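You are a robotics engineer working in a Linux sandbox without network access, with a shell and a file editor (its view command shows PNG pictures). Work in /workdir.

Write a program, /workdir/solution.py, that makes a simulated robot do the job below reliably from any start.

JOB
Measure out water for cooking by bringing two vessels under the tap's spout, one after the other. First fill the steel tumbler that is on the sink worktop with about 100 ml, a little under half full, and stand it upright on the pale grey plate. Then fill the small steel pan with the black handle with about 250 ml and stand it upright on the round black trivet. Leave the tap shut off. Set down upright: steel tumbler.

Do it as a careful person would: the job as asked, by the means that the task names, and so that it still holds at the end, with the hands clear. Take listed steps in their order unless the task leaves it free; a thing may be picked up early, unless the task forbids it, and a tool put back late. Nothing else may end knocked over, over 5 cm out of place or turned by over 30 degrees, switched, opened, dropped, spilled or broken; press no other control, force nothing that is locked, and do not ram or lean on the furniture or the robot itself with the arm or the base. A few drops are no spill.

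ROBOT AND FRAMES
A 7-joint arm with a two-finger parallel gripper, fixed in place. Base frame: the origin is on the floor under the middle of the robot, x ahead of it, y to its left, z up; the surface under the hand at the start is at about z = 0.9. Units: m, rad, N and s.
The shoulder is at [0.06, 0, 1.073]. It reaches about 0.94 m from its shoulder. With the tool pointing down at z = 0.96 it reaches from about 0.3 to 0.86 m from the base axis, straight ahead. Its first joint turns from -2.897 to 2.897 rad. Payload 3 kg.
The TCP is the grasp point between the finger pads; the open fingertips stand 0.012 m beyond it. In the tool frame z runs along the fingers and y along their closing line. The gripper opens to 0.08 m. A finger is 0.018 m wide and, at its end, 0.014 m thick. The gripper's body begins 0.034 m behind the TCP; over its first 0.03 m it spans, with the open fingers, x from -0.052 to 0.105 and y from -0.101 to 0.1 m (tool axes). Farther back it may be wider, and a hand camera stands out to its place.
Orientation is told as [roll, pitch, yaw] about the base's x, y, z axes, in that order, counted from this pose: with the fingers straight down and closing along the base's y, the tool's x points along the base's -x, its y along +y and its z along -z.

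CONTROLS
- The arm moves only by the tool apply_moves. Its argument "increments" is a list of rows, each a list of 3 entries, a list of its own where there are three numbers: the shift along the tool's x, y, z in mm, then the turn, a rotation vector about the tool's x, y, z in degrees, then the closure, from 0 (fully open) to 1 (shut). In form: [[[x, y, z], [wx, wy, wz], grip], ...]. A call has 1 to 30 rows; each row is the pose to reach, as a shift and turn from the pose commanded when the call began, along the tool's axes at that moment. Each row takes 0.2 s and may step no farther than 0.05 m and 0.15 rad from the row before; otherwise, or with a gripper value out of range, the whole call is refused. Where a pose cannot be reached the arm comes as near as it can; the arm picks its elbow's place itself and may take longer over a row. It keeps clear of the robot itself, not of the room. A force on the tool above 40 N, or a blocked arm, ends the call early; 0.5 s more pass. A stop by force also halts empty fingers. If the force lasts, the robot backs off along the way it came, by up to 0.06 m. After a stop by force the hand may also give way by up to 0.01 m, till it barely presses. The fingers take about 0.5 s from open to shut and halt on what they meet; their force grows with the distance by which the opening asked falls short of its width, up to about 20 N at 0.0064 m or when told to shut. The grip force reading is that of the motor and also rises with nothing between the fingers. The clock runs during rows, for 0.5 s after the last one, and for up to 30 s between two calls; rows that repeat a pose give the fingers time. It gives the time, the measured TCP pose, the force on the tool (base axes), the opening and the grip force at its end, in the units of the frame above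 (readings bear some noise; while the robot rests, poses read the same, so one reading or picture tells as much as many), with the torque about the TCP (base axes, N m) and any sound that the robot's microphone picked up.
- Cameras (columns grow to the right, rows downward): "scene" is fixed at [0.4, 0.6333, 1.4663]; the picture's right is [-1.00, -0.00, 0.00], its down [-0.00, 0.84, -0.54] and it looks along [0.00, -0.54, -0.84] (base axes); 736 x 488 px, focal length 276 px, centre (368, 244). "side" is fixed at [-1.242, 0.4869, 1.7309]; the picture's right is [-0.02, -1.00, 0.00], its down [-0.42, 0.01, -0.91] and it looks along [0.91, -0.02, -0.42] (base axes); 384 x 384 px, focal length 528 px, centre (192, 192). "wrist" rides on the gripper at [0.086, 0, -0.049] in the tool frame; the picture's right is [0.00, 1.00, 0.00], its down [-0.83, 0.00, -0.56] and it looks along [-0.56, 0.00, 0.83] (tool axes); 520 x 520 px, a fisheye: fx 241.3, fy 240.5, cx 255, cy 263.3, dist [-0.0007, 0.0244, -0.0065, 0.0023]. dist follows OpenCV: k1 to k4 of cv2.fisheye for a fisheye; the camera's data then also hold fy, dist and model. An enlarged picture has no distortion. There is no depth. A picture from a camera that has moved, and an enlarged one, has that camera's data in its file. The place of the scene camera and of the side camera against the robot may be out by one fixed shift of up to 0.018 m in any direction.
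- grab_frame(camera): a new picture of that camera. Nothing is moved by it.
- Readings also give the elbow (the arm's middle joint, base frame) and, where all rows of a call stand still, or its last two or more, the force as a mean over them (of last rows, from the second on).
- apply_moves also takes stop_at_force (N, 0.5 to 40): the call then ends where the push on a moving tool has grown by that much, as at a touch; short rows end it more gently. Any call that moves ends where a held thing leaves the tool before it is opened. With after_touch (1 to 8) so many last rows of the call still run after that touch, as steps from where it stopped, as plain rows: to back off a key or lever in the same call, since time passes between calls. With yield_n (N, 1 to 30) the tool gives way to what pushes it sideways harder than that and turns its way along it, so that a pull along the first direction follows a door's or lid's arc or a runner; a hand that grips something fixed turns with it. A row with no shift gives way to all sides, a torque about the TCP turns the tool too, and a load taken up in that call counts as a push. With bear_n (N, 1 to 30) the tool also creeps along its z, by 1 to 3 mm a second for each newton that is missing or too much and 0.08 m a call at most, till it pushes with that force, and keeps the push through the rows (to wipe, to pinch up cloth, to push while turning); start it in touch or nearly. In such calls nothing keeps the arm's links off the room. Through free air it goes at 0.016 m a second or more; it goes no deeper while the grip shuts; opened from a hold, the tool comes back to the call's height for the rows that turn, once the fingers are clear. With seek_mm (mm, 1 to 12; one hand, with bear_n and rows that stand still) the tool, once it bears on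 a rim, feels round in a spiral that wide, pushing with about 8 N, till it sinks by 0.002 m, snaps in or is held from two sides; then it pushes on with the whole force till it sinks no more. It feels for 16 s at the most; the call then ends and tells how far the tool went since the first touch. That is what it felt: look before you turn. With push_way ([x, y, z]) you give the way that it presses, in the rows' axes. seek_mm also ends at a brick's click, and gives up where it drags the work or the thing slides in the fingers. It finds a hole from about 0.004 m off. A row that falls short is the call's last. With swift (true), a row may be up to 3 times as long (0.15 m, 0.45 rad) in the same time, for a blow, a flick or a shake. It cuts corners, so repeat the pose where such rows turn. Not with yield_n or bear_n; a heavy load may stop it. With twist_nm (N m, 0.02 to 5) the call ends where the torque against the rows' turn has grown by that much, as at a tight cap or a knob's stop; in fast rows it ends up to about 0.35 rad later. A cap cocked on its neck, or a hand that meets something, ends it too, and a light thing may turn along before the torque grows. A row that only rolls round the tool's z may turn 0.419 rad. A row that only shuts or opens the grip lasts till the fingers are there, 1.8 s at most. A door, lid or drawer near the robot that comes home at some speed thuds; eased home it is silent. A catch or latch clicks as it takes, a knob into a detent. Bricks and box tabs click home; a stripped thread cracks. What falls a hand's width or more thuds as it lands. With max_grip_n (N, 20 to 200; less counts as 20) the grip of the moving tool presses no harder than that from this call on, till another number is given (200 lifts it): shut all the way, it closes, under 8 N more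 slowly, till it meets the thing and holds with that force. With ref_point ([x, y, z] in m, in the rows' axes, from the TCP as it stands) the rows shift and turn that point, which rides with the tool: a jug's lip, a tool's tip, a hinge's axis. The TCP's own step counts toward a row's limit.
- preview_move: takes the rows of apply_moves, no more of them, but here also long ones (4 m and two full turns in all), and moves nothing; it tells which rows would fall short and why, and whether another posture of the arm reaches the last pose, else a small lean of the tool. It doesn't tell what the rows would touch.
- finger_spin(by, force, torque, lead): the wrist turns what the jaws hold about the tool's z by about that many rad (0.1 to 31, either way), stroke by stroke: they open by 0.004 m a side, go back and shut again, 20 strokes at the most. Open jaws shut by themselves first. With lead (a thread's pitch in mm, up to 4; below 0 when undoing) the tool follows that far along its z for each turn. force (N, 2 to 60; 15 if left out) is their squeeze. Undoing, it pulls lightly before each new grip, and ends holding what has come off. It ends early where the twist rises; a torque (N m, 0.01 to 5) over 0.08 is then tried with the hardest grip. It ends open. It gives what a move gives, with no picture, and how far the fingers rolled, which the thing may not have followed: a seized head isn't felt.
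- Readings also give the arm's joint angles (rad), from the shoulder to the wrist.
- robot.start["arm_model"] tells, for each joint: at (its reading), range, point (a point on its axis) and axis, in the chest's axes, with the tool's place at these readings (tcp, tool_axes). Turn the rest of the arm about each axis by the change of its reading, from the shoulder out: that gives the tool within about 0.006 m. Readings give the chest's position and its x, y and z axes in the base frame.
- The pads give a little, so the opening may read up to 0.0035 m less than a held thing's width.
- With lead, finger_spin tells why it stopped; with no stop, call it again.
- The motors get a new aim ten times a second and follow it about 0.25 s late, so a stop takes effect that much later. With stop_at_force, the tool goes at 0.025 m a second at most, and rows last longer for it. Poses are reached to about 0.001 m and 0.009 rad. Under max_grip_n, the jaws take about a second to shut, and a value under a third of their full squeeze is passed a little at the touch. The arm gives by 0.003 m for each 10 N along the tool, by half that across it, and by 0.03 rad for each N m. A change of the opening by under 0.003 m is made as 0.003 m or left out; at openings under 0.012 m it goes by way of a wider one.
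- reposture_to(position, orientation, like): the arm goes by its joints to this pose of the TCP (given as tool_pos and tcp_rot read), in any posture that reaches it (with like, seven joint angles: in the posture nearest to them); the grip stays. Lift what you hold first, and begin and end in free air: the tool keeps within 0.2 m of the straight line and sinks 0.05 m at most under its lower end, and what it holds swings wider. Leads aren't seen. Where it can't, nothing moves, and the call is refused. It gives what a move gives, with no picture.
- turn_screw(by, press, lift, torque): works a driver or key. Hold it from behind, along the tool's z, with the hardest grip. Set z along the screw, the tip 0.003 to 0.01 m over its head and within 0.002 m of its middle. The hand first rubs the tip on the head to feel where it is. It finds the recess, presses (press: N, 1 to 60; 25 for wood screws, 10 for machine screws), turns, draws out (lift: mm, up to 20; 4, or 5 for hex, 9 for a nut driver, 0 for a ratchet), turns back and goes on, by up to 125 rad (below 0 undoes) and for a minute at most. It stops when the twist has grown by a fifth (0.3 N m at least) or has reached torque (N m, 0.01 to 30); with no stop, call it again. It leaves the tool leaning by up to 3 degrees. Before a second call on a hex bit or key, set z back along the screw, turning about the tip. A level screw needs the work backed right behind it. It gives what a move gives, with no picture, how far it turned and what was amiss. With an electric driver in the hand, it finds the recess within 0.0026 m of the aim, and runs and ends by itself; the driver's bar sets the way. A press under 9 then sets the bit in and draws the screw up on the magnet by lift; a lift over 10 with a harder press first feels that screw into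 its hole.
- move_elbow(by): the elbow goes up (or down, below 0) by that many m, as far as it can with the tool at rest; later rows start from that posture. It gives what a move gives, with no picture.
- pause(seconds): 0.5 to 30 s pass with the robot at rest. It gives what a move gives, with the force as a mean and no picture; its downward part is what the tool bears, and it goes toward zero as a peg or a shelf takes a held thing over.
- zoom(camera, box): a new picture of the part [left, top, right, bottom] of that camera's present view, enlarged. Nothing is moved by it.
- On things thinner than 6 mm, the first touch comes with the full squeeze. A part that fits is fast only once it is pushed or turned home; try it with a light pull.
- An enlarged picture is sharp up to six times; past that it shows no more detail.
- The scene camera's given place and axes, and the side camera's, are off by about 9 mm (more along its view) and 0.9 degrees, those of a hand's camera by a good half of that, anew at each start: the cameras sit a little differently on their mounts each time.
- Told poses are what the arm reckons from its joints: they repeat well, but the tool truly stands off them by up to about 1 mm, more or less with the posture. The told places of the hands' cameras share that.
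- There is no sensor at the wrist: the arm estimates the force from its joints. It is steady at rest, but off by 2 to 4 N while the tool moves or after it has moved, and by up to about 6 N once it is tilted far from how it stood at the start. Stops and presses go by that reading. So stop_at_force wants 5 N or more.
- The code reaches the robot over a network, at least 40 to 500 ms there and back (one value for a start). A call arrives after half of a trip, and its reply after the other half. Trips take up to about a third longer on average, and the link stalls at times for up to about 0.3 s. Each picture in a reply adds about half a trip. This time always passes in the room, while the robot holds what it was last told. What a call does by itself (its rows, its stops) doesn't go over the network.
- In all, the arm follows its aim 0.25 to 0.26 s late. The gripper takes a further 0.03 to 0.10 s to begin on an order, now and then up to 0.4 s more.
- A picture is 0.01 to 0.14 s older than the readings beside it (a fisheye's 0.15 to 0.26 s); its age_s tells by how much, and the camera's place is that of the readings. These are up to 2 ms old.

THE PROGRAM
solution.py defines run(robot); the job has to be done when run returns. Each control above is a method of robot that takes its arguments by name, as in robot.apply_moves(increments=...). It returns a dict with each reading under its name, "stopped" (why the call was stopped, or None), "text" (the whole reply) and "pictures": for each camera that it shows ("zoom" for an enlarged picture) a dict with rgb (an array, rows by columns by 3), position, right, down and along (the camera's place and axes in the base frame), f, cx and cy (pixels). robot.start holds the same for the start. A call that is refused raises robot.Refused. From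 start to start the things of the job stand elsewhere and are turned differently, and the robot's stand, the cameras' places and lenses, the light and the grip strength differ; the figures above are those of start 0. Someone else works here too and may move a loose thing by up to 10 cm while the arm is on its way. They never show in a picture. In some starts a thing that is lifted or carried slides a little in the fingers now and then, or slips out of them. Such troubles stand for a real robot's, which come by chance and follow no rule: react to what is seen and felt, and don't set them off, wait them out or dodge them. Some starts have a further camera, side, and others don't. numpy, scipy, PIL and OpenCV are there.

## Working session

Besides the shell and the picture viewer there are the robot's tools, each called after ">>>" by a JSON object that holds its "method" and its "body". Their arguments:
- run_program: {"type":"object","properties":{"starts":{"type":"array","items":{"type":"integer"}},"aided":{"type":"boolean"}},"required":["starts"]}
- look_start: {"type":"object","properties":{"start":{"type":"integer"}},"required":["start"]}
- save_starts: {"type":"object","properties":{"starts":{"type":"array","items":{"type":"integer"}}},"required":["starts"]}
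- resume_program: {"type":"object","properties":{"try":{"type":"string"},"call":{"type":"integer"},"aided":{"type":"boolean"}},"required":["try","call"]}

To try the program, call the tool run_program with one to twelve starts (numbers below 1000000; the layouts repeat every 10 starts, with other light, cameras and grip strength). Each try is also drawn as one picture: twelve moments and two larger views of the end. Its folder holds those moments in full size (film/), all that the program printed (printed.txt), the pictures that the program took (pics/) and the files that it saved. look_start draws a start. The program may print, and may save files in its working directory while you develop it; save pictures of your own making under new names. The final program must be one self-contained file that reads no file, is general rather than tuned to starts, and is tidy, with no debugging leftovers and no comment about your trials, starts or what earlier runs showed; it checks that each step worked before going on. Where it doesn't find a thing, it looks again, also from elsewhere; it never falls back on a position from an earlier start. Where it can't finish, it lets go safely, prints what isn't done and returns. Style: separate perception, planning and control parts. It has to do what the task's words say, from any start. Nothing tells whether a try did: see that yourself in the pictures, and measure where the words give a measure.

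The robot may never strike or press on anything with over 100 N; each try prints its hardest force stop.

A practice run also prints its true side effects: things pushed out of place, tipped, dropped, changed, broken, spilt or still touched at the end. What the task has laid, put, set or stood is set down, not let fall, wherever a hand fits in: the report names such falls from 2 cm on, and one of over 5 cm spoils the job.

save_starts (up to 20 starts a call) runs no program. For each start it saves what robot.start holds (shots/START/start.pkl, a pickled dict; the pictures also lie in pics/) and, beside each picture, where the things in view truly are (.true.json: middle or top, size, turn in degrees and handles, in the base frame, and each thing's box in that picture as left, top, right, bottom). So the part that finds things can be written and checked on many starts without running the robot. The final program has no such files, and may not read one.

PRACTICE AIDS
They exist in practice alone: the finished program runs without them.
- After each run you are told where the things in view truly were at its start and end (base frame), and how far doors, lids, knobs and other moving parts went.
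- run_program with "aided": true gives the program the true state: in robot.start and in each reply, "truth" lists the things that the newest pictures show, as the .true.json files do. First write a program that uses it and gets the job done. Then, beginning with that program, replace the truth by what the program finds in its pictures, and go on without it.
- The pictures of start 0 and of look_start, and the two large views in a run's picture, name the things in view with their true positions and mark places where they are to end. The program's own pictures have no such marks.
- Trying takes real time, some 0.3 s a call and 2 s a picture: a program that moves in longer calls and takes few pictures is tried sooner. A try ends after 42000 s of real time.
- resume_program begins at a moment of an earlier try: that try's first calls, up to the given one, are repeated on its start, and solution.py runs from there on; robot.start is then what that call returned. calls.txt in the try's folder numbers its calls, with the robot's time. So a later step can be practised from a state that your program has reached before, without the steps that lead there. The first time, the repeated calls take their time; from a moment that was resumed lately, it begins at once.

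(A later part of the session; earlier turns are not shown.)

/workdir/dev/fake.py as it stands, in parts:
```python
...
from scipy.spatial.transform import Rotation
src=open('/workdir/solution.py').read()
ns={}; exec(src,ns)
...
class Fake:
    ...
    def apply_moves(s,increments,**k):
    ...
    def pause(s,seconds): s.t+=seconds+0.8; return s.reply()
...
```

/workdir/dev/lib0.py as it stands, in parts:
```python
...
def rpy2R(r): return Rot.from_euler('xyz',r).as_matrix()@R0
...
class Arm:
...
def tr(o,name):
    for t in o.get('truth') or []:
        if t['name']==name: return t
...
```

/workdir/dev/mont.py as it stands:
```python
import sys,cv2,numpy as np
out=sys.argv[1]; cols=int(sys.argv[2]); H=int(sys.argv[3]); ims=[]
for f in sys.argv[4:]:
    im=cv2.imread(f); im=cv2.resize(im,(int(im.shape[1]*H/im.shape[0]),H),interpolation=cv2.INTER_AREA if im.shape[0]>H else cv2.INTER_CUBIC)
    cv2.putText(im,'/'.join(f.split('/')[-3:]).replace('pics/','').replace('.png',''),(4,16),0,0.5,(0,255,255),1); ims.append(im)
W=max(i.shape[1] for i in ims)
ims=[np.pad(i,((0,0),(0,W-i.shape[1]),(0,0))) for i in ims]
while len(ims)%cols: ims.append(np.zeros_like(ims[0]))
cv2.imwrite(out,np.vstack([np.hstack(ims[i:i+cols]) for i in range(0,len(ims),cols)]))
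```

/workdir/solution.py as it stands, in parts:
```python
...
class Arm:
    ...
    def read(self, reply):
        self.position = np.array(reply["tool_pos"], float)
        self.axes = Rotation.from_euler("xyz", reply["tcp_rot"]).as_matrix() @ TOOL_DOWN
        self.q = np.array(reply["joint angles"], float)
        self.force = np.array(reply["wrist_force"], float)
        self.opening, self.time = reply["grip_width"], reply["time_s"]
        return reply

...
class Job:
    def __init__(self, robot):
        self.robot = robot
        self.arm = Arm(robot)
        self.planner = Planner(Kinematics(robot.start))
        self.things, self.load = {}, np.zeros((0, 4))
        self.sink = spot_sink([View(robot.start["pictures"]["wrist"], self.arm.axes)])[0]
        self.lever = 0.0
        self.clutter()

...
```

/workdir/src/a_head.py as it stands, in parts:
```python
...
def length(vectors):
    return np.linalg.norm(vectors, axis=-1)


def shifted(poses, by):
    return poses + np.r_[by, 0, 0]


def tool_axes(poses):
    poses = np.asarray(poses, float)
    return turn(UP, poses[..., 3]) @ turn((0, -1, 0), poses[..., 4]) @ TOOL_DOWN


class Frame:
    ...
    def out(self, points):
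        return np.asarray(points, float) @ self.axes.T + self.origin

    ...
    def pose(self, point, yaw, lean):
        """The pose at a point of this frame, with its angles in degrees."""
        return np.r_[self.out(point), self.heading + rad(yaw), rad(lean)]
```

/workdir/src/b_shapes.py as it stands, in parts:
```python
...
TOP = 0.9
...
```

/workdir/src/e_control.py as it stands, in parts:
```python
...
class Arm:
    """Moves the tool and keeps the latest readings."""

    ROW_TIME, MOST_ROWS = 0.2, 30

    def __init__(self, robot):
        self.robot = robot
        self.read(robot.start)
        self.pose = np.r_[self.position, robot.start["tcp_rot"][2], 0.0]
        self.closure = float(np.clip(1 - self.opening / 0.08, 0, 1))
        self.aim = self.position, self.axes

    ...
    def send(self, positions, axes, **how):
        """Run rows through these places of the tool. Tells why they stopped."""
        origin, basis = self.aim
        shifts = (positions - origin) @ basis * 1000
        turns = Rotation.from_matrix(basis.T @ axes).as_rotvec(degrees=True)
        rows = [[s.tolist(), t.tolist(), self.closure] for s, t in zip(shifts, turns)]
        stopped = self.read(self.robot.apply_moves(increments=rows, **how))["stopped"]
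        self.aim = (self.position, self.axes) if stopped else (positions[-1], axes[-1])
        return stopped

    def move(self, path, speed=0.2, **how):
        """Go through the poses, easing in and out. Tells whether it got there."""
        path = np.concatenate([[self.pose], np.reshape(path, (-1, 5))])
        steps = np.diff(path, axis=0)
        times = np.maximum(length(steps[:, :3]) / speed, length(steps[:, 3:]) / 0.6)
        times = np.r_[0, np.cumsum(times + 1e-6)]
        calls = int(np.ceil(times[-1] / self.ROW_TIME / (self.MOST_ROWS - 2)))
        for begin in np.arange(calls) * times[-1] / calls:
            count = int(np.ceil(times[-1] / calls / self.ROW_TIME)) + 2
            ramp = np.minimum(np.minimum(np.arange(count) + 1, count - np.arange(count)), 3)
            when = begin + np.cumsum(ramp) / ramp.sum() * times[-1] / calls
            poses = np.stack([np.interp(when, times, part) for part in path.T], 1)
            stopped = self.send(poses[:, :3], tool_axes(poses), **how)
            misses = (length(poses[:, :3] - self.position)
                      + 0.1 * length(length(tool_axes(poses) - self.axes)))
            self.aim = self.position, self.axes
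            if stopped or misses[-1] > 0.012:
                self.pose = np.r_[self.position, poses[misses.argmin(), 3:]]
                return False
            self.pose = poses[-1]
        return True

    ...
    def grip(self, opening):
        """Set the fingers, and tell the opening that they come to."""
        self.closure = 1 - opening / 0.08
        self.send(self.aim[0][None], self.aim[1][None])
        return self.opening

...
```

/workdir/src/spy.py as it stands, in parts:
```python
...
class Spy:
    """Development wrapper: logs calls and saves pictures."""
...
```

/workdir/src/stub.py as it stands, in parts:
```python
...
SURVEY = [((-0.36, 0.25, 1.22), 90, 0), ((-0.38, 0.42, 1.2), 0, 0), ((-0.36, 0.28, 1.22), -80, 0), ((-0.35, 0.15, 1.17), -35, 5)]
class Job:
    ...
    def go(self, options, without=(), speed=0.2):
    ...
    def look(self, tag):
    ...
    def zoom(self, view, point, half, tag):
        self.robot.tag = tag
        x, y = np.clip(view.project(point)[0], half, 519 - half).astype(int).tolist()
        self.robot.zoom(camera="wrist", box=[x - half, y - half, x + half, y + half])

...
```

View /workdir/v/m.png

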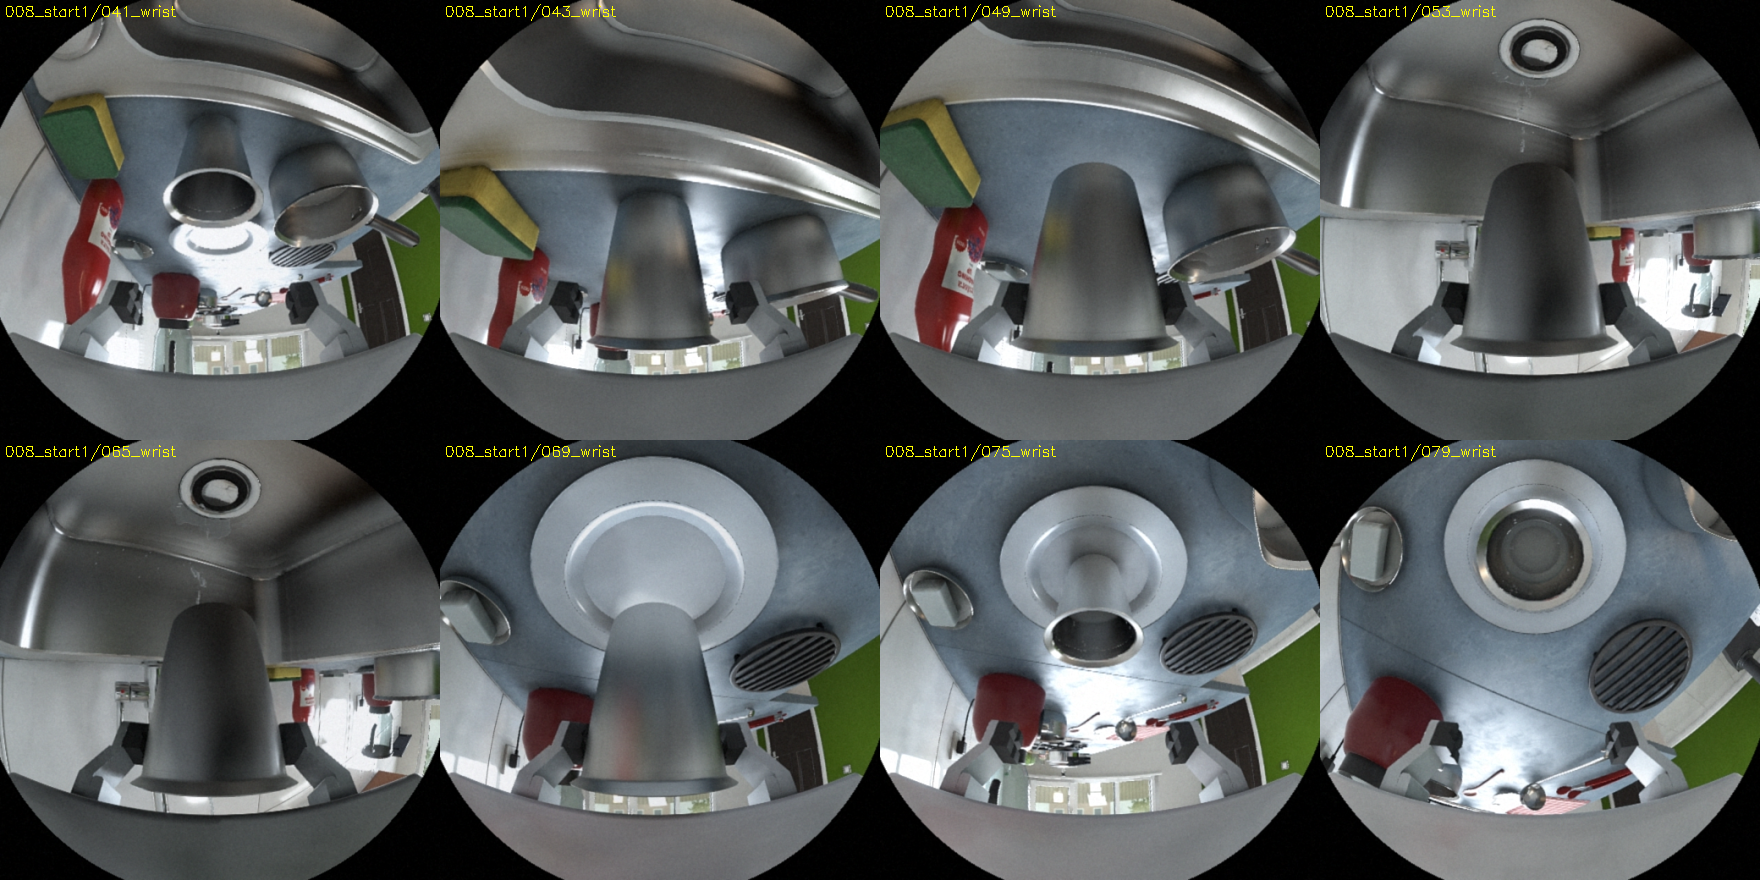

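View /workdir/v/m2.png

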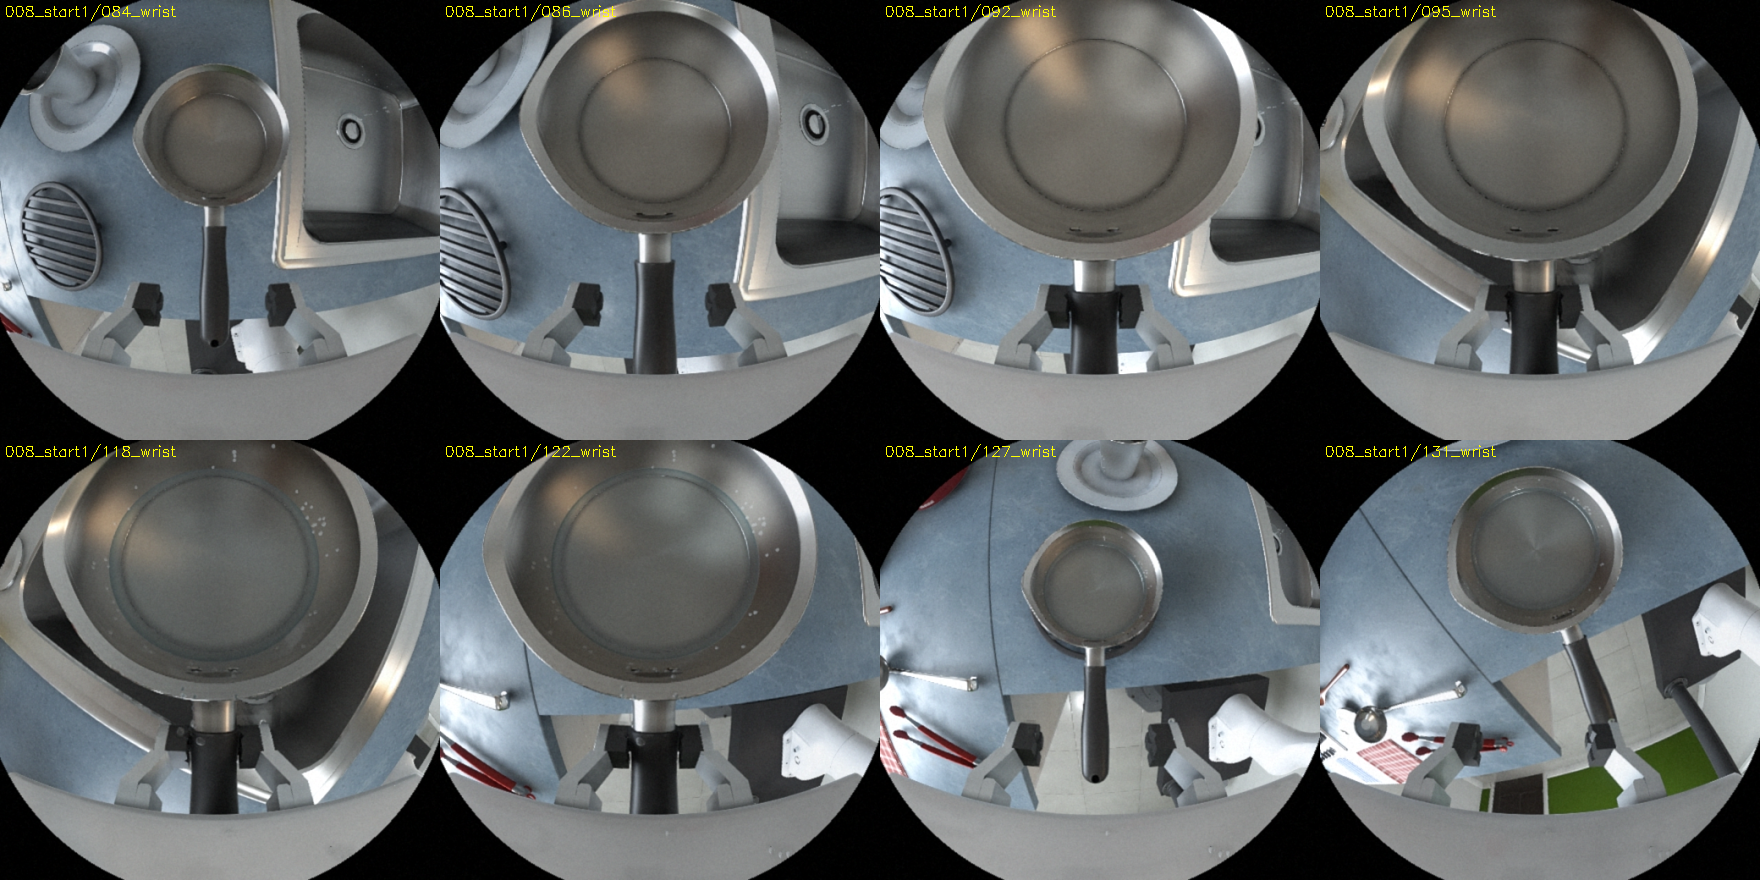

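View /workdir/v/m3.png

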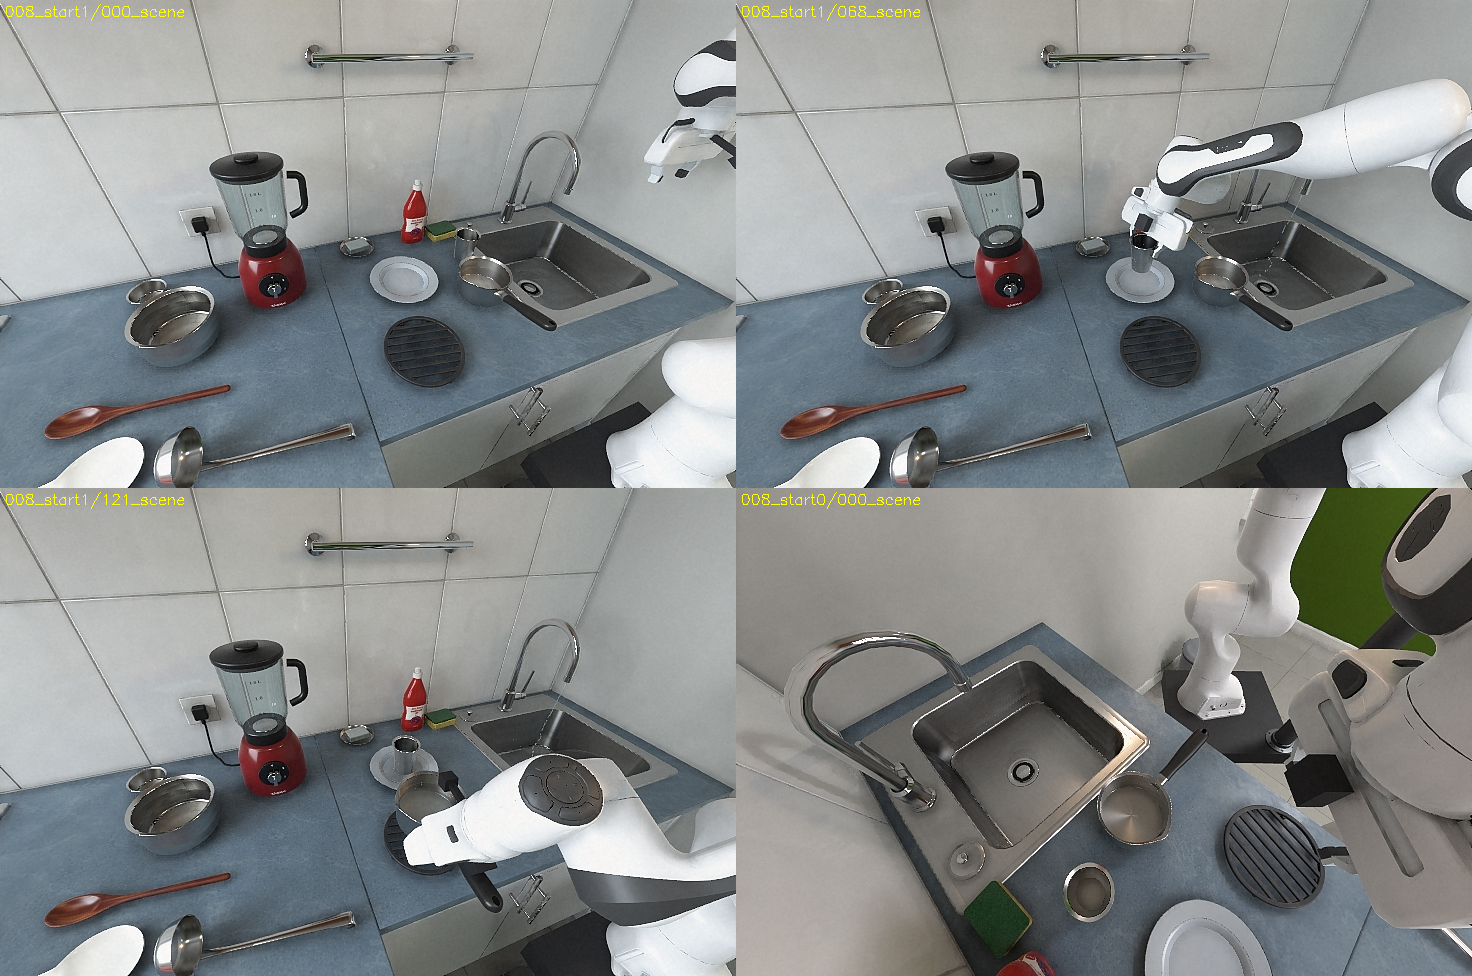

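```bash
cd /workdir; grep -n -A70 'hover_pan' runs/008_start0/printed.txt | cut -c1-330 | grep -v 'pause' | head -60; cat runs/008_start0/calls.txt | sed -n '88,104p' | cut -c1-250; ls runs/008_start0/film
```

```text
114:hover_pan
115-  #66 grab_frame (368s) {'camera': 'wrist'}
116-  #67 apply t 120.1 (380s) p [0.2547, 0.3814, 0.993] r [0.0, 0.354, -2.358] F [1.5, -1.0, -0.4] T [0.01, 0.17, 0.0] w 0.0557 0.1 q [1.2, -0.36, -0.12, 2.79, -0.37, 0.4, -2.52]  
117-near_pan
118-  #68 grab_frame (382s) {'camera': 'wrist'}
119-  #69 apply t 122.8 (396s) p [0.2541, 0.3816, 0.963] r [0.0, 0.34, -2.36] F [1.3, -1.3, -0.1] T [0.04, 0.19, 0.13] w 0.0557 0.2 q [1.18, -0.28, -0.11, 2.8, -0.41, 0.32, -2.48] {'stop_at_force': 10} 
120-  #70 apply t 124.5 (406s) p [0.2542, 0.3814, 0.9633] r [-0.007, 0.342, -2.362] F [2.3, -1.2, -0.7] T [0.04, 0.42, 0.09] w 0.0248 20.3 q [1.18, -0.28, -0.11, 2.8, -0.4, 0.31, -2.49]  
121-gripped_pan
122-  #71 grab_frame (410s) {'camera': 'wrist'}
123-  #72 apply t 127.1 (423s) p [0.2538, 0.3812, 1.003] r [-0.003, 0.352, -2.353] F [1.1, 0.5, -5.9] T [-0.24, 0.31, -0.16] w 0.0248 20.2 q [1.22, -0.39, -0.13, 2.78, -0.35, 0.44, -2.54]  
124-      TRUE milk pan [0.269, 0.402, 0.989] tilt 1 yaw -134.0 now None in tool [ 0.019 -0.004  0.022]
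125-lifted_pan
126-  #73 grab_frame (426s) {'camera': 'wrist'}
127-   plan cost 11.9 clear 0.049 at [26, 1, 35] swivel 0.12 end -0.10 [0.507 0.3   0.97 ] [175. -28.] [ 0.7   0.02 -0.1   2.43 -0.8   0.42 -1.76]
128-  #74 apply t 132.0 (454s) p [0.4229, 0.3067, 0.9698] r [-0.007, 0.488, 3.053] F [0.2, -1.2, -3.6] T [0.06, 0.49, 0.04] w 0.0248 20.2 q [0.74, -0.14, -0.01, 2.61, -0.84, 0.47, -1.6]  
129-      TRUE milk pan [0.45, 0.308, 0.959] tilt 9 yaw 175.0 now None in tool [ 0.019 -0.004  0.022]
130-beside_pan
131-  #75 grab_frame (457s) {'camera': 'wrist'}
132-  #76 apply t 134.2 (472s) p [0.507, 0.3006, 0.97] r [0.005, 0.489, 3.058] F [1.4, 1.3, -3.7] T [-0.11, 0.48, -0.01] w 0.0248 20.4 q [0.67, 0.02, -0.07, 2.43, -0.8, 0.43, -1.76]  
133-      TRUE milk pan [0.534, 0.302, 0.96] tilt 9 yaw 175.0 now None in tool [ 0.019 -0.004  0.021]
148-flow 11.92 left 1.27
149-  #91 apply t 155.4 (574s) p [0.4223, 0.3073, 0.9701] r [0.002, 0.489, 3.054] F [0.0, 1.3, -8.3] T [0.01, 0.5, -0.1] w 0.0248 20.0 q [0.72, -0.14, 0.01, 2.6, -0.84, 0.48, -1.61]  
150-      TRUE milk pan [0.449, 0.308, 0.96] tilt 9 yaw 175.0 now None in tool [ 0.019 -0.003  0.021]
151-in stream 21.20
152-filled_pan
153-  #92 grab_frame (578s) {'camera': 'wrist'}
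154-   plan cost 36.6 clear 0.053 at [23, 1, 7] swivel 0.14 end 0.14 [0.033 0.424 0.981] [253. -24.] [ 1.49 -0.35  0.14  2.84 -0.35  0.27 -2.47]
155-  #93 apply t 160.1 (624s) p [0.1632, 0.427, 1.0912] r [0.0, 0.444, -2.395] F [-0.5, -0.8, -2.0] T [0.02, -0.03, 0.02] w 0.0 14.2 q [1.33, -0.51, 0.06, 2.64, -0.37, 0.68, -2.25]  stopped in row 13: the held thing left the tool; the commanded pose is now the measured one
156-      TEXT heard: thud
157-      TRUE milk pan [0.161, 0.421, 0.95] tilt 0 yaw -148.0 now None in tool [-0.066  0.003  0.125]
158-   plan cost 31.6 clear 0.055 at [23, 1, 7] swivel 0.12 end 0.12 [0.033 0.424 0.981] [253. -24.] [ 1.5  -0.35  0.12  2.84 -0.37  0.27 -2.45]
159-  #94 apply t 163.8 (745s) p [0.0328, 0.4242, 1.0314] r [0.005, 0.42, -1.861] F [1.3, -1.2, -0.3] T [0.05, 0.09, 0.05] w 0.0 14.7 q [1.58, -0.48, 0.07, 2.79, -0.28, 0.45, -2.54]  
160-  #95 grab_frame (748s) {'camera': 'scene'}
161-over_trivet
162-  #96 grab_frame (750s) {'camera': 'wrist'}
163-  #97 apply t 166.3 (754s) p [0.0326, 0.4246, 1.0004] r [-0.005, 0.417, -1.864] F [1.7, -1.2, -1.0] T [0.09, 0.17, -0.03] w 0.0 14.5 q [1.55, -0.4, 0.09, 2.82, -0.32, 0.34, -2.5]  
164-  #98 apply t 169.3 (761s) p [0.0338, 0.424, 0.9666] r [-0.005, 0.417, -1.864] F [0.5, -0.1, -1.4] T [-0.12, 0.02, -0.01] w 0.0 14.7 q [1.47, -0.31, 0.14, 2.85, -0.41, 0.22, -2.43] {'stop_at_force': 7} 
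165-  #99 apply t 170.7 (763s) p [0.0333, 0.4238, 0.9665] r [0.004, 0.419, -1.86] F [0.5, -0.9, -1.2] T [0.05, 0.1, -0.04] w 0.0561 0.1 q [1.46, -0.31, 0.16, 2.84, -0.42, 0.22, -2.41]  
166-  #100 apply t 173.3 (769s) p [0.0319, 0.4241, 1.0955] r [0.004, 0.419, -1.87] F [0.2, -0.7, -0.9] T [0.0, 0.05, 0.03] w 0.0561 0.1 q [1.63, -0.58, 0.04, 2.7, -0.23, 0.65, -2.59]  
167-stood_pan
168-  #101 grab_frame (771s) {'camera': 'wrist'}
169-   plan cost 2.4 clear 0.058 at [0, 1, 7] swivel 0.09 end -0.09 [0.162 0.421 1.08 ] [210.   0.] [ 1.43 -0.35 -0.09  2.42 -0.04  1.07 -2.3 ]
170-  #102 apply t 177.3 (780s) p [0.1631, 0.4218, 1.0807] r [-0.002, 0.005, -2.615] F [0.3, -0.4, -1.9] T [0.01, -0.01, -0.02] w 0.0561 0.0 q [1.43, -0.35, -0.09, 2.42, -0.04, 1.07, -2.31]  
171-level_pan
172-  #103 grab_frame (782s) {'camera': 'wrist'}
173-  #104 zoom (784s) {'camera': 'wrist', 'box': [147, 27, 367, 247]}
174-  #105 apply t 179.4 (787s) p [0.163, 0.4215, 1.0808] r [-0.001, 0.005, -2.613] F [0.2, -0.6, -1.7] T [0.02, -0.01, -0.01] w 0.04 0.0 q [1.43, -0.35, -0.09, 2.42, -0.04, 1.07, -2.31]  
175-   plan cost 41.9 clear 0.021 at [26, 1, 39] swivel 0.68 end -0.38 [0.8   0.371 1.037] [75. 75.] [ 0.58  0.78 -0.38  1.35  1.83  1.09 -2.01]
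176-  #106 apply t 186.8 (829s) p [0.7844, 0.3146, 1.0528] r [0.002, -1.302, 1.303] F [1.2, 0.9, -1.2] T [0.13, 0.19, 0.37] w 0.04 0.1 q [0.54, 0.65, -0.4, 1.52, 1.78, 1.15, -2.05]  
177-lever
178-  #107 grab_frame (842s) {'camera': 'wrist'}
179-  #108 apply t 190.6 (929s) p [0.7998, 0.3709, 1.0371] r [0.012, -1.311, 1.302] F [2.6, 0.4, -1.2] T [0.19, 0.26, 0.48] w 0.04 0.0 q [0.56, 0.78, -0.35, 1.35, 1.81, 1.08, -2.01] {'stop_at_force': 10} 
180-levergrip
181-  #109 grab_frame (932s) {'camera': 'wrist'}
182-  #110 apply t 192.4 (935s) p [0.8, 0.3715, 1.0373] r [-0.002, -1.311, 1.316] F [2.8, 0.2, -0.1] T [0.11, 0.16, 0.44] w 0.0115 19.9 q [0.56, 0.78, -0.35, 1.35, 1.81, 1.08, -2.01]  
183-  #111 apply t 194.4 (972s) p [0.807, 0.3785, 1.0378] r [0.169, -1.187, 1.152] F [-4.7, -2.0, 1.9] T [-0.31, 0.02, 0.24] w 0.0115 20.0 q [0.59, 0.82, -0.39, 1.26, 1.68, 1.05, -1.82]  
184-      TRUE tap lever [0.803, 0.382, 0.972] tilt None yaw None now 0.1 in tool [0.06  0.001 0.027]
88 149.8 s pause
89 151.1 s pause
90 152.4 s pause
91 155.4 s apply_moves
92 155.7 s grab_frame
93 160.1 s apply_moves
94 163.8 s apply_moves
95 164.1 s grab_frame
96 164.6 s grab_frame
97 166.3 s apply_moves
98 169.3 s apply_moves
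99 170.7 s apply_moves
100 173.3 s apply_moves
101 173.6 s grab_frame
102 177.3 s apply_moves
103 177.6 s grab_frame
104 178.1 s zoom
00_0s.png
01_21s.png
02_36s.png
03_54s.png
04_79s.png
05_91s.png
06_105s.png
07_117s.png
08_139s.png
09_164s.png
10_173s.png
11_202s.png
```

```bash
cd /workdir; cat > dev/e5.py <<'E'

def run(robot):
    arm = Arm(robot)
    arm.closure = 1.0
    def show(tag, o):
        t = tr(o, 'milk pan')
        ax = rpy2R(o['tcp_rot'])
        print(tag, o['time_s'], o['tool_pos'], o['wrist_force'], o['grip_width'], o['finger_force'], o['stopped'], t and (np.round((np.array(t['centre']) - o['tool_pos']) @ ax, 4), t.get('tilt')))
        return o['grip_width'] > 0.01
    R = rpy2R(robot.start['tcp_rot'])
    def rows(ds, **kw):
        return robot.apply_moves(increments=[[(np.array(d) @ R * 1000).tolist(), [0, 0, 0], 1.0] for d in ds], **kw)
    show('start', robot.start)
    show('back', rows([(-0.01 * i, 0, 0.002 * i) for i in range(1, 6)]))
    for h, kw in ((0.025, {}), (0.049, {}), (0.09, dict(swift=True))):
        for _ in range(2):
            if not show('jerk %.3f' % h, rows([(0, 0, h), (0, 0, h), (0, 0, 0), (0, 0, 0), (0, 0, h), (0, 0, 0)], **kw)):
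                return
E
cat dev/lib0.py dev/e5.py > solution.py; sed -i 's/    arm = Arm(robot)\n//' solution.py; python3 - <<'E'
s=open('/workdir/solution.py').read().replace("    arm = Arm(robot)\n    arm.closure = 1.0\n","")
open('/workdir/solution.py','w').write(s)
E
python3 -c "import ast;ast.parse(open('/workdir/solution.py').read())"
```

```text
(no output)
```

>>> {"method": "resume_program", "body": {"try": "008_start0", "call": 91, "aided": true}}

```text
start 0: the program ran to its end; ended at 163 s after 4 calls; force stops 0; side effects: milk pan was dropped, not set down; milk pan was let fall 13 cm into its place; picture: runs/009_start0/film.png
truly, at the start (base frame, m): steel tumbler middle [0.403, 0.591, 0.947], turned -50.0 degrees; side plate middle [0.218, 0.697, 0.911], turned 38.0 degrees; milk pan middle [0.27, 0.402, 0.949], turned -135.0 degrees; trivet middle [0.062, 0.52, 0.909], turned -58.0 degrees; washing-up liquid middle [0.481, 0.707, 1.012], turned -45.0 degrees; mixer jar middle [0.095, 0.951, 1.153], turned -45.0 degrees
truly, at the end (base frame, m): steel tumbler middle [0.218, 0.697, 0.952], turned 88.0 degrees; side plate middle [0.218, 0.697, 0.911], turned 38.0 degrees; milk pan middle [0.434, 0.263, 0.828], turned 166.0 degrees; trivet middle [0.062, 0.52, 0.909], turned -58.0 degrees; plug middle [0.638, 0.539, 0.916], turned -45.0 degrees; sponge middle [0.555, 0.626, 0.918]; tap spout middle [0.706, 0.369, 1.172], turned to 0.0 degrees (shut 0.0, open 60.0); washing-up liquid middle [0.481, 0.707, 1.012], turned -45.0 degrees; tap lever middle [0.802, 0.38, 0.972], turned to 6.8 degrees (shut 0.0, open 40.0)
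truly, parts that move: tap spout turns from 0 (shut) to 60 (open) degrees: 0 at the start, 0 to 0 on the way, 0 at the end; tap lever turns from 0 (shut) to 40 (open) degrees: 0 at the start, 0 to 6.8 on the way, 6.8 at the end; mixer speed dial turns from 0 (shut) to 120 (open) degrees: 0 at the start, 0 to 0 on the way, 0 at the end
start 155.4 [0.4224, 0.3072, 0.9701] [0.0, 1.3, -8.3] 0.0248 19.3 None (array([ 0.0186, -0.0032,  0.0213]), 9)
back 157.2 [0.3728, 0.308, 0.9801] [-0.2, 0.7, -6.6] 0.0248 19.8 None (array([ 0.0191, -0.0034,  0.0216]), 9)
jerk 0.025 159.2 [0.3729, 0.3082, 0.9799] [0.5, -1.2, -7.6] 0.0248 20.2 None (array([ 0.0186, -0.0032,  0.0223]), 9)
jerk 0.025 161.2 [0.3718, 0.3081, 0.9805] [1.2, -1.7, -7.7] 0.0248 20.4 None (array([ 0.0189, -0.0033,  0.022 ]), 9)
jerk 0.049 163.0 [0.3722, 0.3088, 1.0047] [2.1, -1.9, -0.8] 0.0 14.3 stopped in row 5: the held thing left the tool; the commanded pose is now the measured one (array([-0.026 ,  0.0409,  0.1855]), 23)
```

```bash
cd /workdir; python3 - <<'E'
s=open('/workdir/solution.py').read()
s=s[:s.index("    show('back'")]+'''    show('hard jerk', rows([(0, 0, 0.07), (0, 0, 0.07)], swift=True))
    show('rest', robot.pause(seconds=3))
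    show('hard stop', rows([(0, 0, -0.07), (0, 0, -0.07)], swift=True))
    show('rest', robot.pause(seconds=3))
'''
open('/workdir/solution.py','w').write(s)
E
```

```text
(no output)
```

>>> {"method": "resume_program", "body": {"try": "008_start0", "call": 91, "aided": true}}

```text
start 0: the program ran to its end; ended at 166 s after 4 calls; force stops 0; side effects: milk pan was dropped, not set down; milk pan was let fall 11 cm into its place; picture: runs/010_start0/film.png
truly, at the start (base frame, m): steel tumbler middle [0.403, 0.591, 0.947], turned -50.0 degrees; side plate middle [0.218, 0.697, 0.911], turned 38.0 degrees; milk pan middle [0.27, 0.402, 0.949], turned -135.0 degrees; trivet middle [0.062, 0.52, 0.909], turned -58.0 degrees; washing-up liquid middle [0.481, 0.707, 1.012], turned -45.0 degrees; mixer jar middle [0.095, 0.951, 1.153], turned -45.0 degrees
truly, at the end (base frame, m): steel tumbler middle [0.218, 0.697, 0.952], turned 88.0 degrees; side plate middle [0.218, 0.697, 0.911], turned 38.0 degrees; milk pan middle [0.417, 0.283, 0.835], turned -166.0 degrees; trivet middle [0.062, 0.52, 0.909], turned -58.0 degrees; plug middle [0.638, 0.539, 0.916], turned -45.0 degrees; sponge middle [0.555, 0.626, 0.918]; tap spout middle [0.706, 0.369, 1.172], turned to 0.0 degrees (shut 0.0, open 60.0); tap lever middle [0.802, 0.38, 0.972], turned to 6.8 degrees (shut 0.0, open 40.0); washing-up liquid middle [0.481, 0.707, 1.012], turned -45.0 degrees
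truly, parts that move: tap spout turns from 0 (shut) to 60 (open) degrees: 0 at the start, 0 to 0 on the way, 0 at the end; tap lever turns from 0 (shut) to 40 (open) degrees: 6.8 at the start, 6.8 to 6.8 on the way, 6.8 at the end
start 155.4 [0.4228, 0.3073, 0.9705] [-0.6, 1.3, -8.3] 0.0246 19.3 None (array([ 0.017 , -0.004 ,  0.0255]), 6)
hard jerk 156.8 [0.4223, 0.3076, 1.0402] [-1.6, 0.1, -8.0] 0.0239 19.8 None (array([ 0.0119, -0.0039,  0.0316]), 2)
rest 160.6 [0.4223, 0.3077, 1.0402] [-1.6, 0.2, -8.2] 0.0239 20.2 None (array([ 0.012 , -0.0038,  0.0316]), 2)
hard stop 161.8 [0.4227, 0.3075, 0.9707] [2.5, -1.8, -0.8] 0.0 14.6 stopped in row 2: the held thing left the tool; the commanded pose is now the measured one (array([-0.0608,  0.0254,  0.1202]), 27)
rest 165.6 [0.4223, 0.3079, 0.9708] [2.2, -1.7, -0.9] 0.0 14.6 None (array([-0.0663,  0.0253,  0.1185]), 26)
```

```bash
cd /workdir; python3 - <<'E'
s=open('src/stub.py').read()
open('dev/stubjob.py','w').write(s[:s.index('def run(robot)')])
E
cat > dev/e6.py <<'E'

def run(robot):
    job = Job(Spy(robot))
    arm = job.arm
    job.go([[job.sink.pose(*SURVEY[1])]])
    job.look('s')
    pan = job.things['pan']
    print(job.robot.truth['milk pan'])
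    arm.grip(0.056)
    for r, zc in ((0.104, 0.068), (0.081, 0.063)):
        hover = pan.frame.pose((-r, 0, TOP + 0.13), 180, 11)
        job.go([[hover]], without=('pan',))
        for depth in (-0.012, -0.006, 0.0, 0.006, 0.012, 0.018, 0.024):
            p = pan.frame.pose((-r, 0, TOP + zc), 180, 11)
            p = shifted(p, depth * tool_axes(p)[:, 2])
            ok = arm.move(p, 0.05, stop_at_force=8)
            arm.closure = 1.0
            arm.send(arm.aim[0][None], arm.aim[1][None], max_grip_n=20)
            print('r', r, 'depth', depth, ok, 'opening', arm.opening)
            if depth in (0.0, 0.018):
                job.look('d')
            arm.grip(0.05)
            if not ok: break
        arm.move(hover, 0.1)
    # side pictures of the handle
    for yaw in (90,):
        job.go([[pan.frame.pose((-0.13, 0.1, TOP + 0.13), -90, 25)]])
        v = job.look('side')
        job.zoom(v, pan.frame.out((-0.12, 0, TOP + 0.07)), 130, 'zside')
E
cd src; cat a_head.py b_shapes.py ../dev/see0.py d_plan.py e_control.py spy.py ../dev/stubjob.py ../dev/e6.py > ../solution.py
```

```text
(no output)
```

>>> {"method": "run_program", "body": {"starts": [1], "aided": true}}

```text
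start 1: the program ran to its end; ended at 52 s after 18 calls; force stops 0; side effects: none; picture: runs/011_start1/film.png
truly, at the start (base frame, m): steel tumbler middle [0.646, 0.099, 0.947], turned -148.0 degrees; side plate middle [0.6, 0.33, 0.911], turned -90.0 degrees; milk pan middle [0.425, 0.143, 0.949], turned 180.0 degrees; trivet middle [0.375, 0.385, 0.909], turned -99.0 degrees; tap spout middle [0.71, -0.189, 1.172], turned to 0.0 degrees (shut 0.0, open 60.0); tap lever middle [0.788, -0.248, 0.972], turned to 0.0 degrees (shut 0.0, open 40.0)
truly, at the end (base frame, m): steel tumbler middle [0.646, 0.099, 0.947], turned -148.0 degrees; side plate middle [0.6, 0.33, 0.911], turned -90.0 degrees; milk pan middle [0.425, 0.143, 0.949], turned 180.0 degrees; trivet middle [0.375, 0.385, 0.909], turned -99.0 degrees; washing-up liquid middle [0.79, 0.21, 1.012], turned -90.0 degrees
truly, parts that move: tap spout turns from 0 (shut) to 60 (open) degrees: 0 at the start, 0 to 0 on the way, 0 at the end; tap lever turns from 0 (shut) to 40 (open) degrees: 0 at the start, 0 to 0 on the way, 0 at the end
ev 0.001
   plan cost 46.2 clear 0.043 at [0, 1, 36] swivel 1.10 end -1.10 [0.419 0.14  1.03 ] [180.  11.] [ 1.56 -0.79 -1.1   2.47 -0.59  1.33 -2.26]
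  #10 apply t 33.7 (31s) p [0.4181, 0.1399, 1.0293] r [0.0, -0.197, 3.135] F [0.1, 1.3, 0.2] T [-0.27, -0.36, -0.17] w 0.0497 0.0 q [1.45, -0.67, -1.02, 2.49, -0.47, 1.27, -2.35]  
  #11 apply t 38.3 (35s) p [0.4197, 0.1408, 1.0139] r [0.005, -0.189, -1.22] F [-1.4, -0.2, -1.0] T [-0.18, -0.42, 0.01] w 0.0497 0.0 q [2.07, -1.72, -1.1, 2.51, -1.38, 2.13, -3.64] {'stop_at_force': 8} 
      TEXT out of reach, approached as far as the arm can: row 18 (row 18: joint 2, 7 at its end (1 is at the shoulder); short by 0.001 m and 0.07 rad)
  #12 apply t 41.0 (37s) p [0.4193, 0.1405, 1.0136] r [0.004, -0.19, -1.222] F [-1.5, 0.4, -0.5] T [-0.17, -0.31, 0.05] w 0.0 23.4 q [2.07, -1.72, -1.1, 2.51, -1.38, 2.13, -3.64] {'max_grip_n': 20} 
r 0.081 depth -0.012 False opening 0.0
  #13 apply t 42.5 (38s) p [0.4193, 0.1405, 1.0136] r [0.004, -0.19, -1.222] F [-1.5, 0.4, -0.5] T [-0.17, -0.31, 0.04] w 0.0497 0.1 q [2.07, -1.72, -1.1, 2.51, -1.38, 2.13, -3.64]  
  #14 apply t 43.6 (39s) p [0.4193, 0.1405, 1.0136] r [0.004, -0.19, -1.222] F [-1.5, 0.5, -0.5] T [-0.19, -0.31, 0.04] w 0.0497 0.0 q [2.07, -1.72, -1.1, 2.51, -1.38, 2.13, -3.64]  
      TEXT out of reach, approached as far as the arm can: row 1 (row 1: joint 2, 7 at its end (1 is at the shoulder); short by 0.001 m and 0.087 rad)
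   upright [ 2.08 -1.73 -1.1   2.52 -1.4   2.15 -3.65] gap 0.016 dev 0.002
   plan cost 48.2 clear 0.042 at [0, 1, 36] swivel 1.20 end -1.20 [0.37 0.24 1.03] [270.  25.] [ 2.42 -1.27 -1.2   2.3  -1.07  2.07 -3.06]
  #15 apply t 45.6 (41s) p [0.418, 0.1414, 1.0146] r [0.003, -0.19, -1.213] F [-0.6, 1.1, -0.8] T [-0.39, -0.3, -0.19] w 0.0497 0.1 q [2.07, -1.72, -1.1, 2.52, -1.37, 2.13, -3.65]  
      TEXT out of reach, approached as far as the arm can: row 1 (row 1: joint 2, 7 at its end (1 is at the shoulder); short by 0.01 m and 0.07 rad)
   upright [ 2.09 -1.73 -1.09  2.52 -1.4   2.17 -3.65] gap 0.017 dev 0.001
   plan cost 46.5 clear 0.047 at [0, 1, 36] swivel 1.22 end -1.22 [0.37 0.24 1.03] [270.  25.] [ 2.35 -1.12 -1.22  2.31 -1.01  1.94 -3.13]
  #16 apply t 50.7 (46s) p [0.3696, 0.2402, 1.0296] r [0.0, -0.443, -1.573] F [-1.1, -0.2, 0.8] T [-0.11, -0.33, -0.21] w 0.0497 0.1 q [2.34, -1.08, -1.23, 2.31, -0.98, 1.92, -3.14]  
side
  #17 grab_frame (47s) {'camera': 'wrist'}
  #18 zoom (48s) {'camera': 'wrist', 'box': [137, 184, 397, 444]}
```

```bash
cd /workdir; python3 - <<'E'
s=open('src/e_control.py').read()
s=s.replace("""        path = np.concatenate([[self.pose], np.reshape(path, (-1, 5))])
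""","""        path = np.concatenate([[self.pose], np.reshape(path, (-1, 5))])
        path[:, 3] = np.unwrap(path[:, 3])
""")
s=s.replace("""        origin, basis = self.aim
        shifts = (positions - origin) @ basis * 1000
        turns = Rotation.from_matrix(basis.T @ axes).as_rotvec(degrees=True)
        rows = [[s.tolist(), t.tolist(), self.closure] for s, t in zip(shifts, turns)]
""","""        origin, basis = self.aim
        shifts = (positions - origin) @ basis * 1000
        turns = Rotation.from_matrix(basis.T @ axes).as_rotvec(degrees=True)
        lead = int(max(length(shifts[0]) / 45, length(turns[0]) / 7.5)) + 1
        shifts, turns = ([*np.linspace(0, rows[0], lead + 1)[1:], *rows[1:]]
                         for rows in (shifts, turns))
        rows = [[s.tolist(), t.tolist(), self.closure] for s, t in zip(shifts, turns)]
""")
s=s.replace("ROW_TIME, MOST_ROWS = 0.2, 30","ROW_TIME, MOST_ROWS = 0.2, 26")
open('src/e_control.py','w').write(s)
E
cd src; cat a_head.py b_shapes.py ../dev/see0.py d_plan.py e_control.py spy.py ../dev/stubjob.py ../dev/e6.py > ../solution.py
```

```text
(no output)
```

>>> {"method": "run_program", "body": {"starts": [0], "aided": true}}

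```text
start 0: the program ran to its end; ended at 102 s after 59 calls; force stops 0; side effects: none; picture: runs/012_start0/film.png
truly, at the start (base frame, m): steel tumbler middle [0.403, 0.591, 0.947], turned -50.0 degrees; side plate middle [0.218, 0.697, 0.911], turned 38.0 degrees; milk pan middle [0.27, 0.402, 0.949], turned -135.0 degrees; trivet middle [0.062, 0.52, 0.909], turned -58.0 degrees; washing-up liquid middle [0.481, 0.707, 1.012], turned -45.0 degrees; mixer jar middle [0.095, 0.951, 1.153], turned -45.0 degrees
truly, at the end (base frame, m): steel tumbler middle [0.403, 0.591, 0.947], turned -50.0 degrees; side plate middle [0.218, 0.697, 0.911], turned 38.0 degrees; milk pan middle [0.273, 0.405, 0.949], turned -133.0 degrees; trivet middle [0.062, 0.52, 0.909], turned -58.0 degrees; washing-up liquid middle [0.481, 0.707, 1.012], turned -45.0 degrees
truly, parts that move: tap spout turns from 0 (shut) to 60 (open) degrees: 0 at the start, 0 to 0 on the way, 0 at the end
.356] F [0.5, -1.3, -1.6] T [0.15, 0.09, -0.04] w 0.0499 0.1 q [1.04, -0.04, 0.03, 2.42, 0.06, 0.95, -2.9]  
  #48 apply t 78.5 (81s) p [0.2655, 0.3924, 0.9455] r [0.004, -0.194, -2.356] F [-0.2, -1.4, 0.0] T [0.18, -0.05, -0.03] w 0.0499 0.0 q [1.04, -0.03, 0.03, 2.42, 0.06, 0.93, -2.9] {'stop_at_force': 8} 
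  #49 apply t 80.4 (83s) p [0.266, 0.393, 0.9464] r [-0.003, -0.18, -2.356] F [1.6, 0.7, -1.9] T [0.19, -0.12, -0.02] w 0.0007 20.4 q [1.04, -0.04, 0.03, 2.43, 0.07, 0.92, -2.9] {'max_grip_n': 20} 
      TRUE milk pan [0.273, 0.405, 0.956] tilt 3 yaw -134.0 now None in tool [ 0.011 -0.004 -0.012]
r 0.081 depth 0.018 True opening 0.0007
d
  #50 grab_frame (85s) {'camera': 'wrist'}
  #51 apply t 83.0 (87s) p [0.2658, 0.3925, 0.9451] r [-0.002, -0.194, -2.351] F [0.6, -0.9, -0.2] T [0.1, 0.11, 0.03] w 0.0504 0.0 q [1.04, -0.03, 0.03, 2.42, 0.07, 0.93, -2.91]  
      TRUE milk pan [0.264, 0.412, 0.949] tilt 0 yaw -139.0 now None in tool [ 0.012 -0.015 -0.006]
  #52 apply t 84.4 (89s) p [0.2642, 0.3915, 0.9397] r [-0.009, -0.185, -2.351] F [0.1, 0.9, 1.3] T [-0.14, -0.02, 0.05] w 0.0504 0.0 q [1.04, -0.02, 0.03, 2.44, 0.08, 0.91, -2.91] {'stop_at_force': 8} 
  #53 apply t 85.8 (91s) p [0.2644, 0.3917, 0.9396] r [-0.005, -0.183, -2.351] F [0.0, -0.5, 1.5] T [0.13, -0.18, -0.04] w 0.0018 19.9 q [1.04, -0.02, 0.03, 2.44, 0.07, 0.9, -2.91] {'max_grip_n': 20} 
      TRUE milk pan [0.273, 0.405, 0.949] tilt 0 yaw -133.0 now None in tool [ 0.014 -0.003 -0.012]
r 0.081 depth 0.024 True opening 0.0018
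  #54 apply t 87.4 (93s) p [0.2644, 0.3916, 0.9395] r [-0.003, -0.187, -2.351] F [-0.1, -2.5, 1.1] T [0.14, 0.06, 0.01] w 0.0499 0.0 q [1.04, -0.02, 0.03, 2.44, 0.07, 0.91, -2.91]  
  #55 apply t 89.6 (96s) p [0.2682, 0.3949, 1.029] r [0.004, -0.192, -2.353] F [-1.6, -2.3, -0.3] T [0.28, -0.11, -0.07] w 0.0499 0.0 q [1.03, -0.15, 0.04, 2.32, 0.06, 1.16, -2.9]  
   plan cost 70.4 clear 0.022 at [23, 1, 3] swivel 1.30 end 1.30 [0.163 0.431 1.03 ] [-45.  25.] [ 0.09 -0.46  1.3   2.3   0.07  1.21  2.06]
  #56 apply t 95.5 (102s) p [0.2405, 0.4066, 1.1632] r [0.007, 0.021, 1.541] F [0.4, 0.3, -0.6] T [-0.04, 0.02, -0.01] w 0.0499 0.0 q [0.78, -0.37, 0.32, 2.2, 0.12, 1.32, -0.49]  
  #57 apply t 100.7 (107s) p [0.1629, 0.4303, 1.0304] r [0.005, -0.44, -0.782] F [0.5, -0.3, -0.2] T [0.05, 0.06, -0.01] w 0.0499 0.1 q [0.06, -0.52, 1.31, 2.3, 0.12, 1.21, 2.01]  
side
  #58 grab_frame (108s) {'camera': 'wrist'}
  #59 zoom (109s) {'camera': 'wrist', 'box': [135, 183, 395, 443]}
```

```bash
cd /workdir; grep -E '^r |TRUE|name' runs/012_start0/printed.txt | cut -c1-400; ls runs/012_start0/pics | grep png | tr '\n' ' '; R=runs/012_start0/pics; python3 dev/mont.py v/m.png 3 520 $(ls $R/*_wrist.png | tail -n +3) $R/*zoom.png
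```

```text
{'name': 'milk pan', 'centre': [0.27, 0.402, 0.949], 'size': [0.288, 0.145, 0.098], 'yaw': -135.0, 'tilt': 0, 'foot_top_z': [0.9, 0.998], 'handles': [[0.212, 0.339, 0.976]]}
      TRUE milk pan [0.269, 0.401, 0.949] tilt 2 yaw -135.0 now None in tool [ 0.031 -0.004  0.026]
r 0.104 depth -0.012 True opening 0.0
      TRUE milk pan [0.272, 0.396, 0.949] tilt 0 yaw -124.0 now None in tool [0.029 0.002 0.025]
      TRUE milk pan [0.268, 0.4, 0.949] tilt 0 yaw -135.0 now None in tool [ 0.03  -0.003  0.019]
r 0.104 depth -0.006 True opening 0.0239
r 0.104 depth 0.0 True opening 0.0244
r 0.104 depth 0.006 True opening 0.0244
r 0.104 depth 0.012 True opening 0.0242
      TRUE milk pan [0.271, 0.402, 0.953] tilt 2 yaw -134.0 now None in tool [ 0.033 -0.004 -0.01 ]
r 0.104 depth 0.018 True opening 0.0014
      TRUE milk pan [0.261, 0.412, 0.951] tilt 1 yaw -141.0 now None in tool [ 0.033 -0.018 -0.009]
      TRUE milk pan [0.27, 0.403, 0.95] tilt 0 yaw -135.0 now None in tool [ 0.034 -0.004 -0.013]
r 0.104 depth 0.024 True opening 0.0
r 0.081 depth -0.012 True opening 0.0
r 0.081 depth -0.006 True opening 0.0246
r 0.081 depth 0.0 True opening 0.0248
r 0.081 depth 0.006 True opening 0.0246
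r 0.081 depth 0.012 True opening 0.0248
      TRUE milk pan [0.273, 0.405, 0.956] tilt 3 yaw -134.0 now None in tool [ 0.011 -0.004 -0.012]
r 0.081 depth 0.018 True opening 0.0007
      TRUE milk pan [0.264, 0.412, 0.949] tilt 0 yaw -139.0 now None in tool [ 0.012 -0.015 -0.006]
      TRUE milk pan [0.273, 0.405, 0.949] tilt 0 yaw -133.0 now None in tool [ 0.014 -0.003 -0.012]
r 0.081 depth 0.024 True opening 0.0018
000_scene.png 000_side.png 000_wrist.png 003_wrist.png 018_wrist.png 030_wrist.png 051_wrist.png 063_wrist.png 075_wrist.png 076_zoom.png 
```

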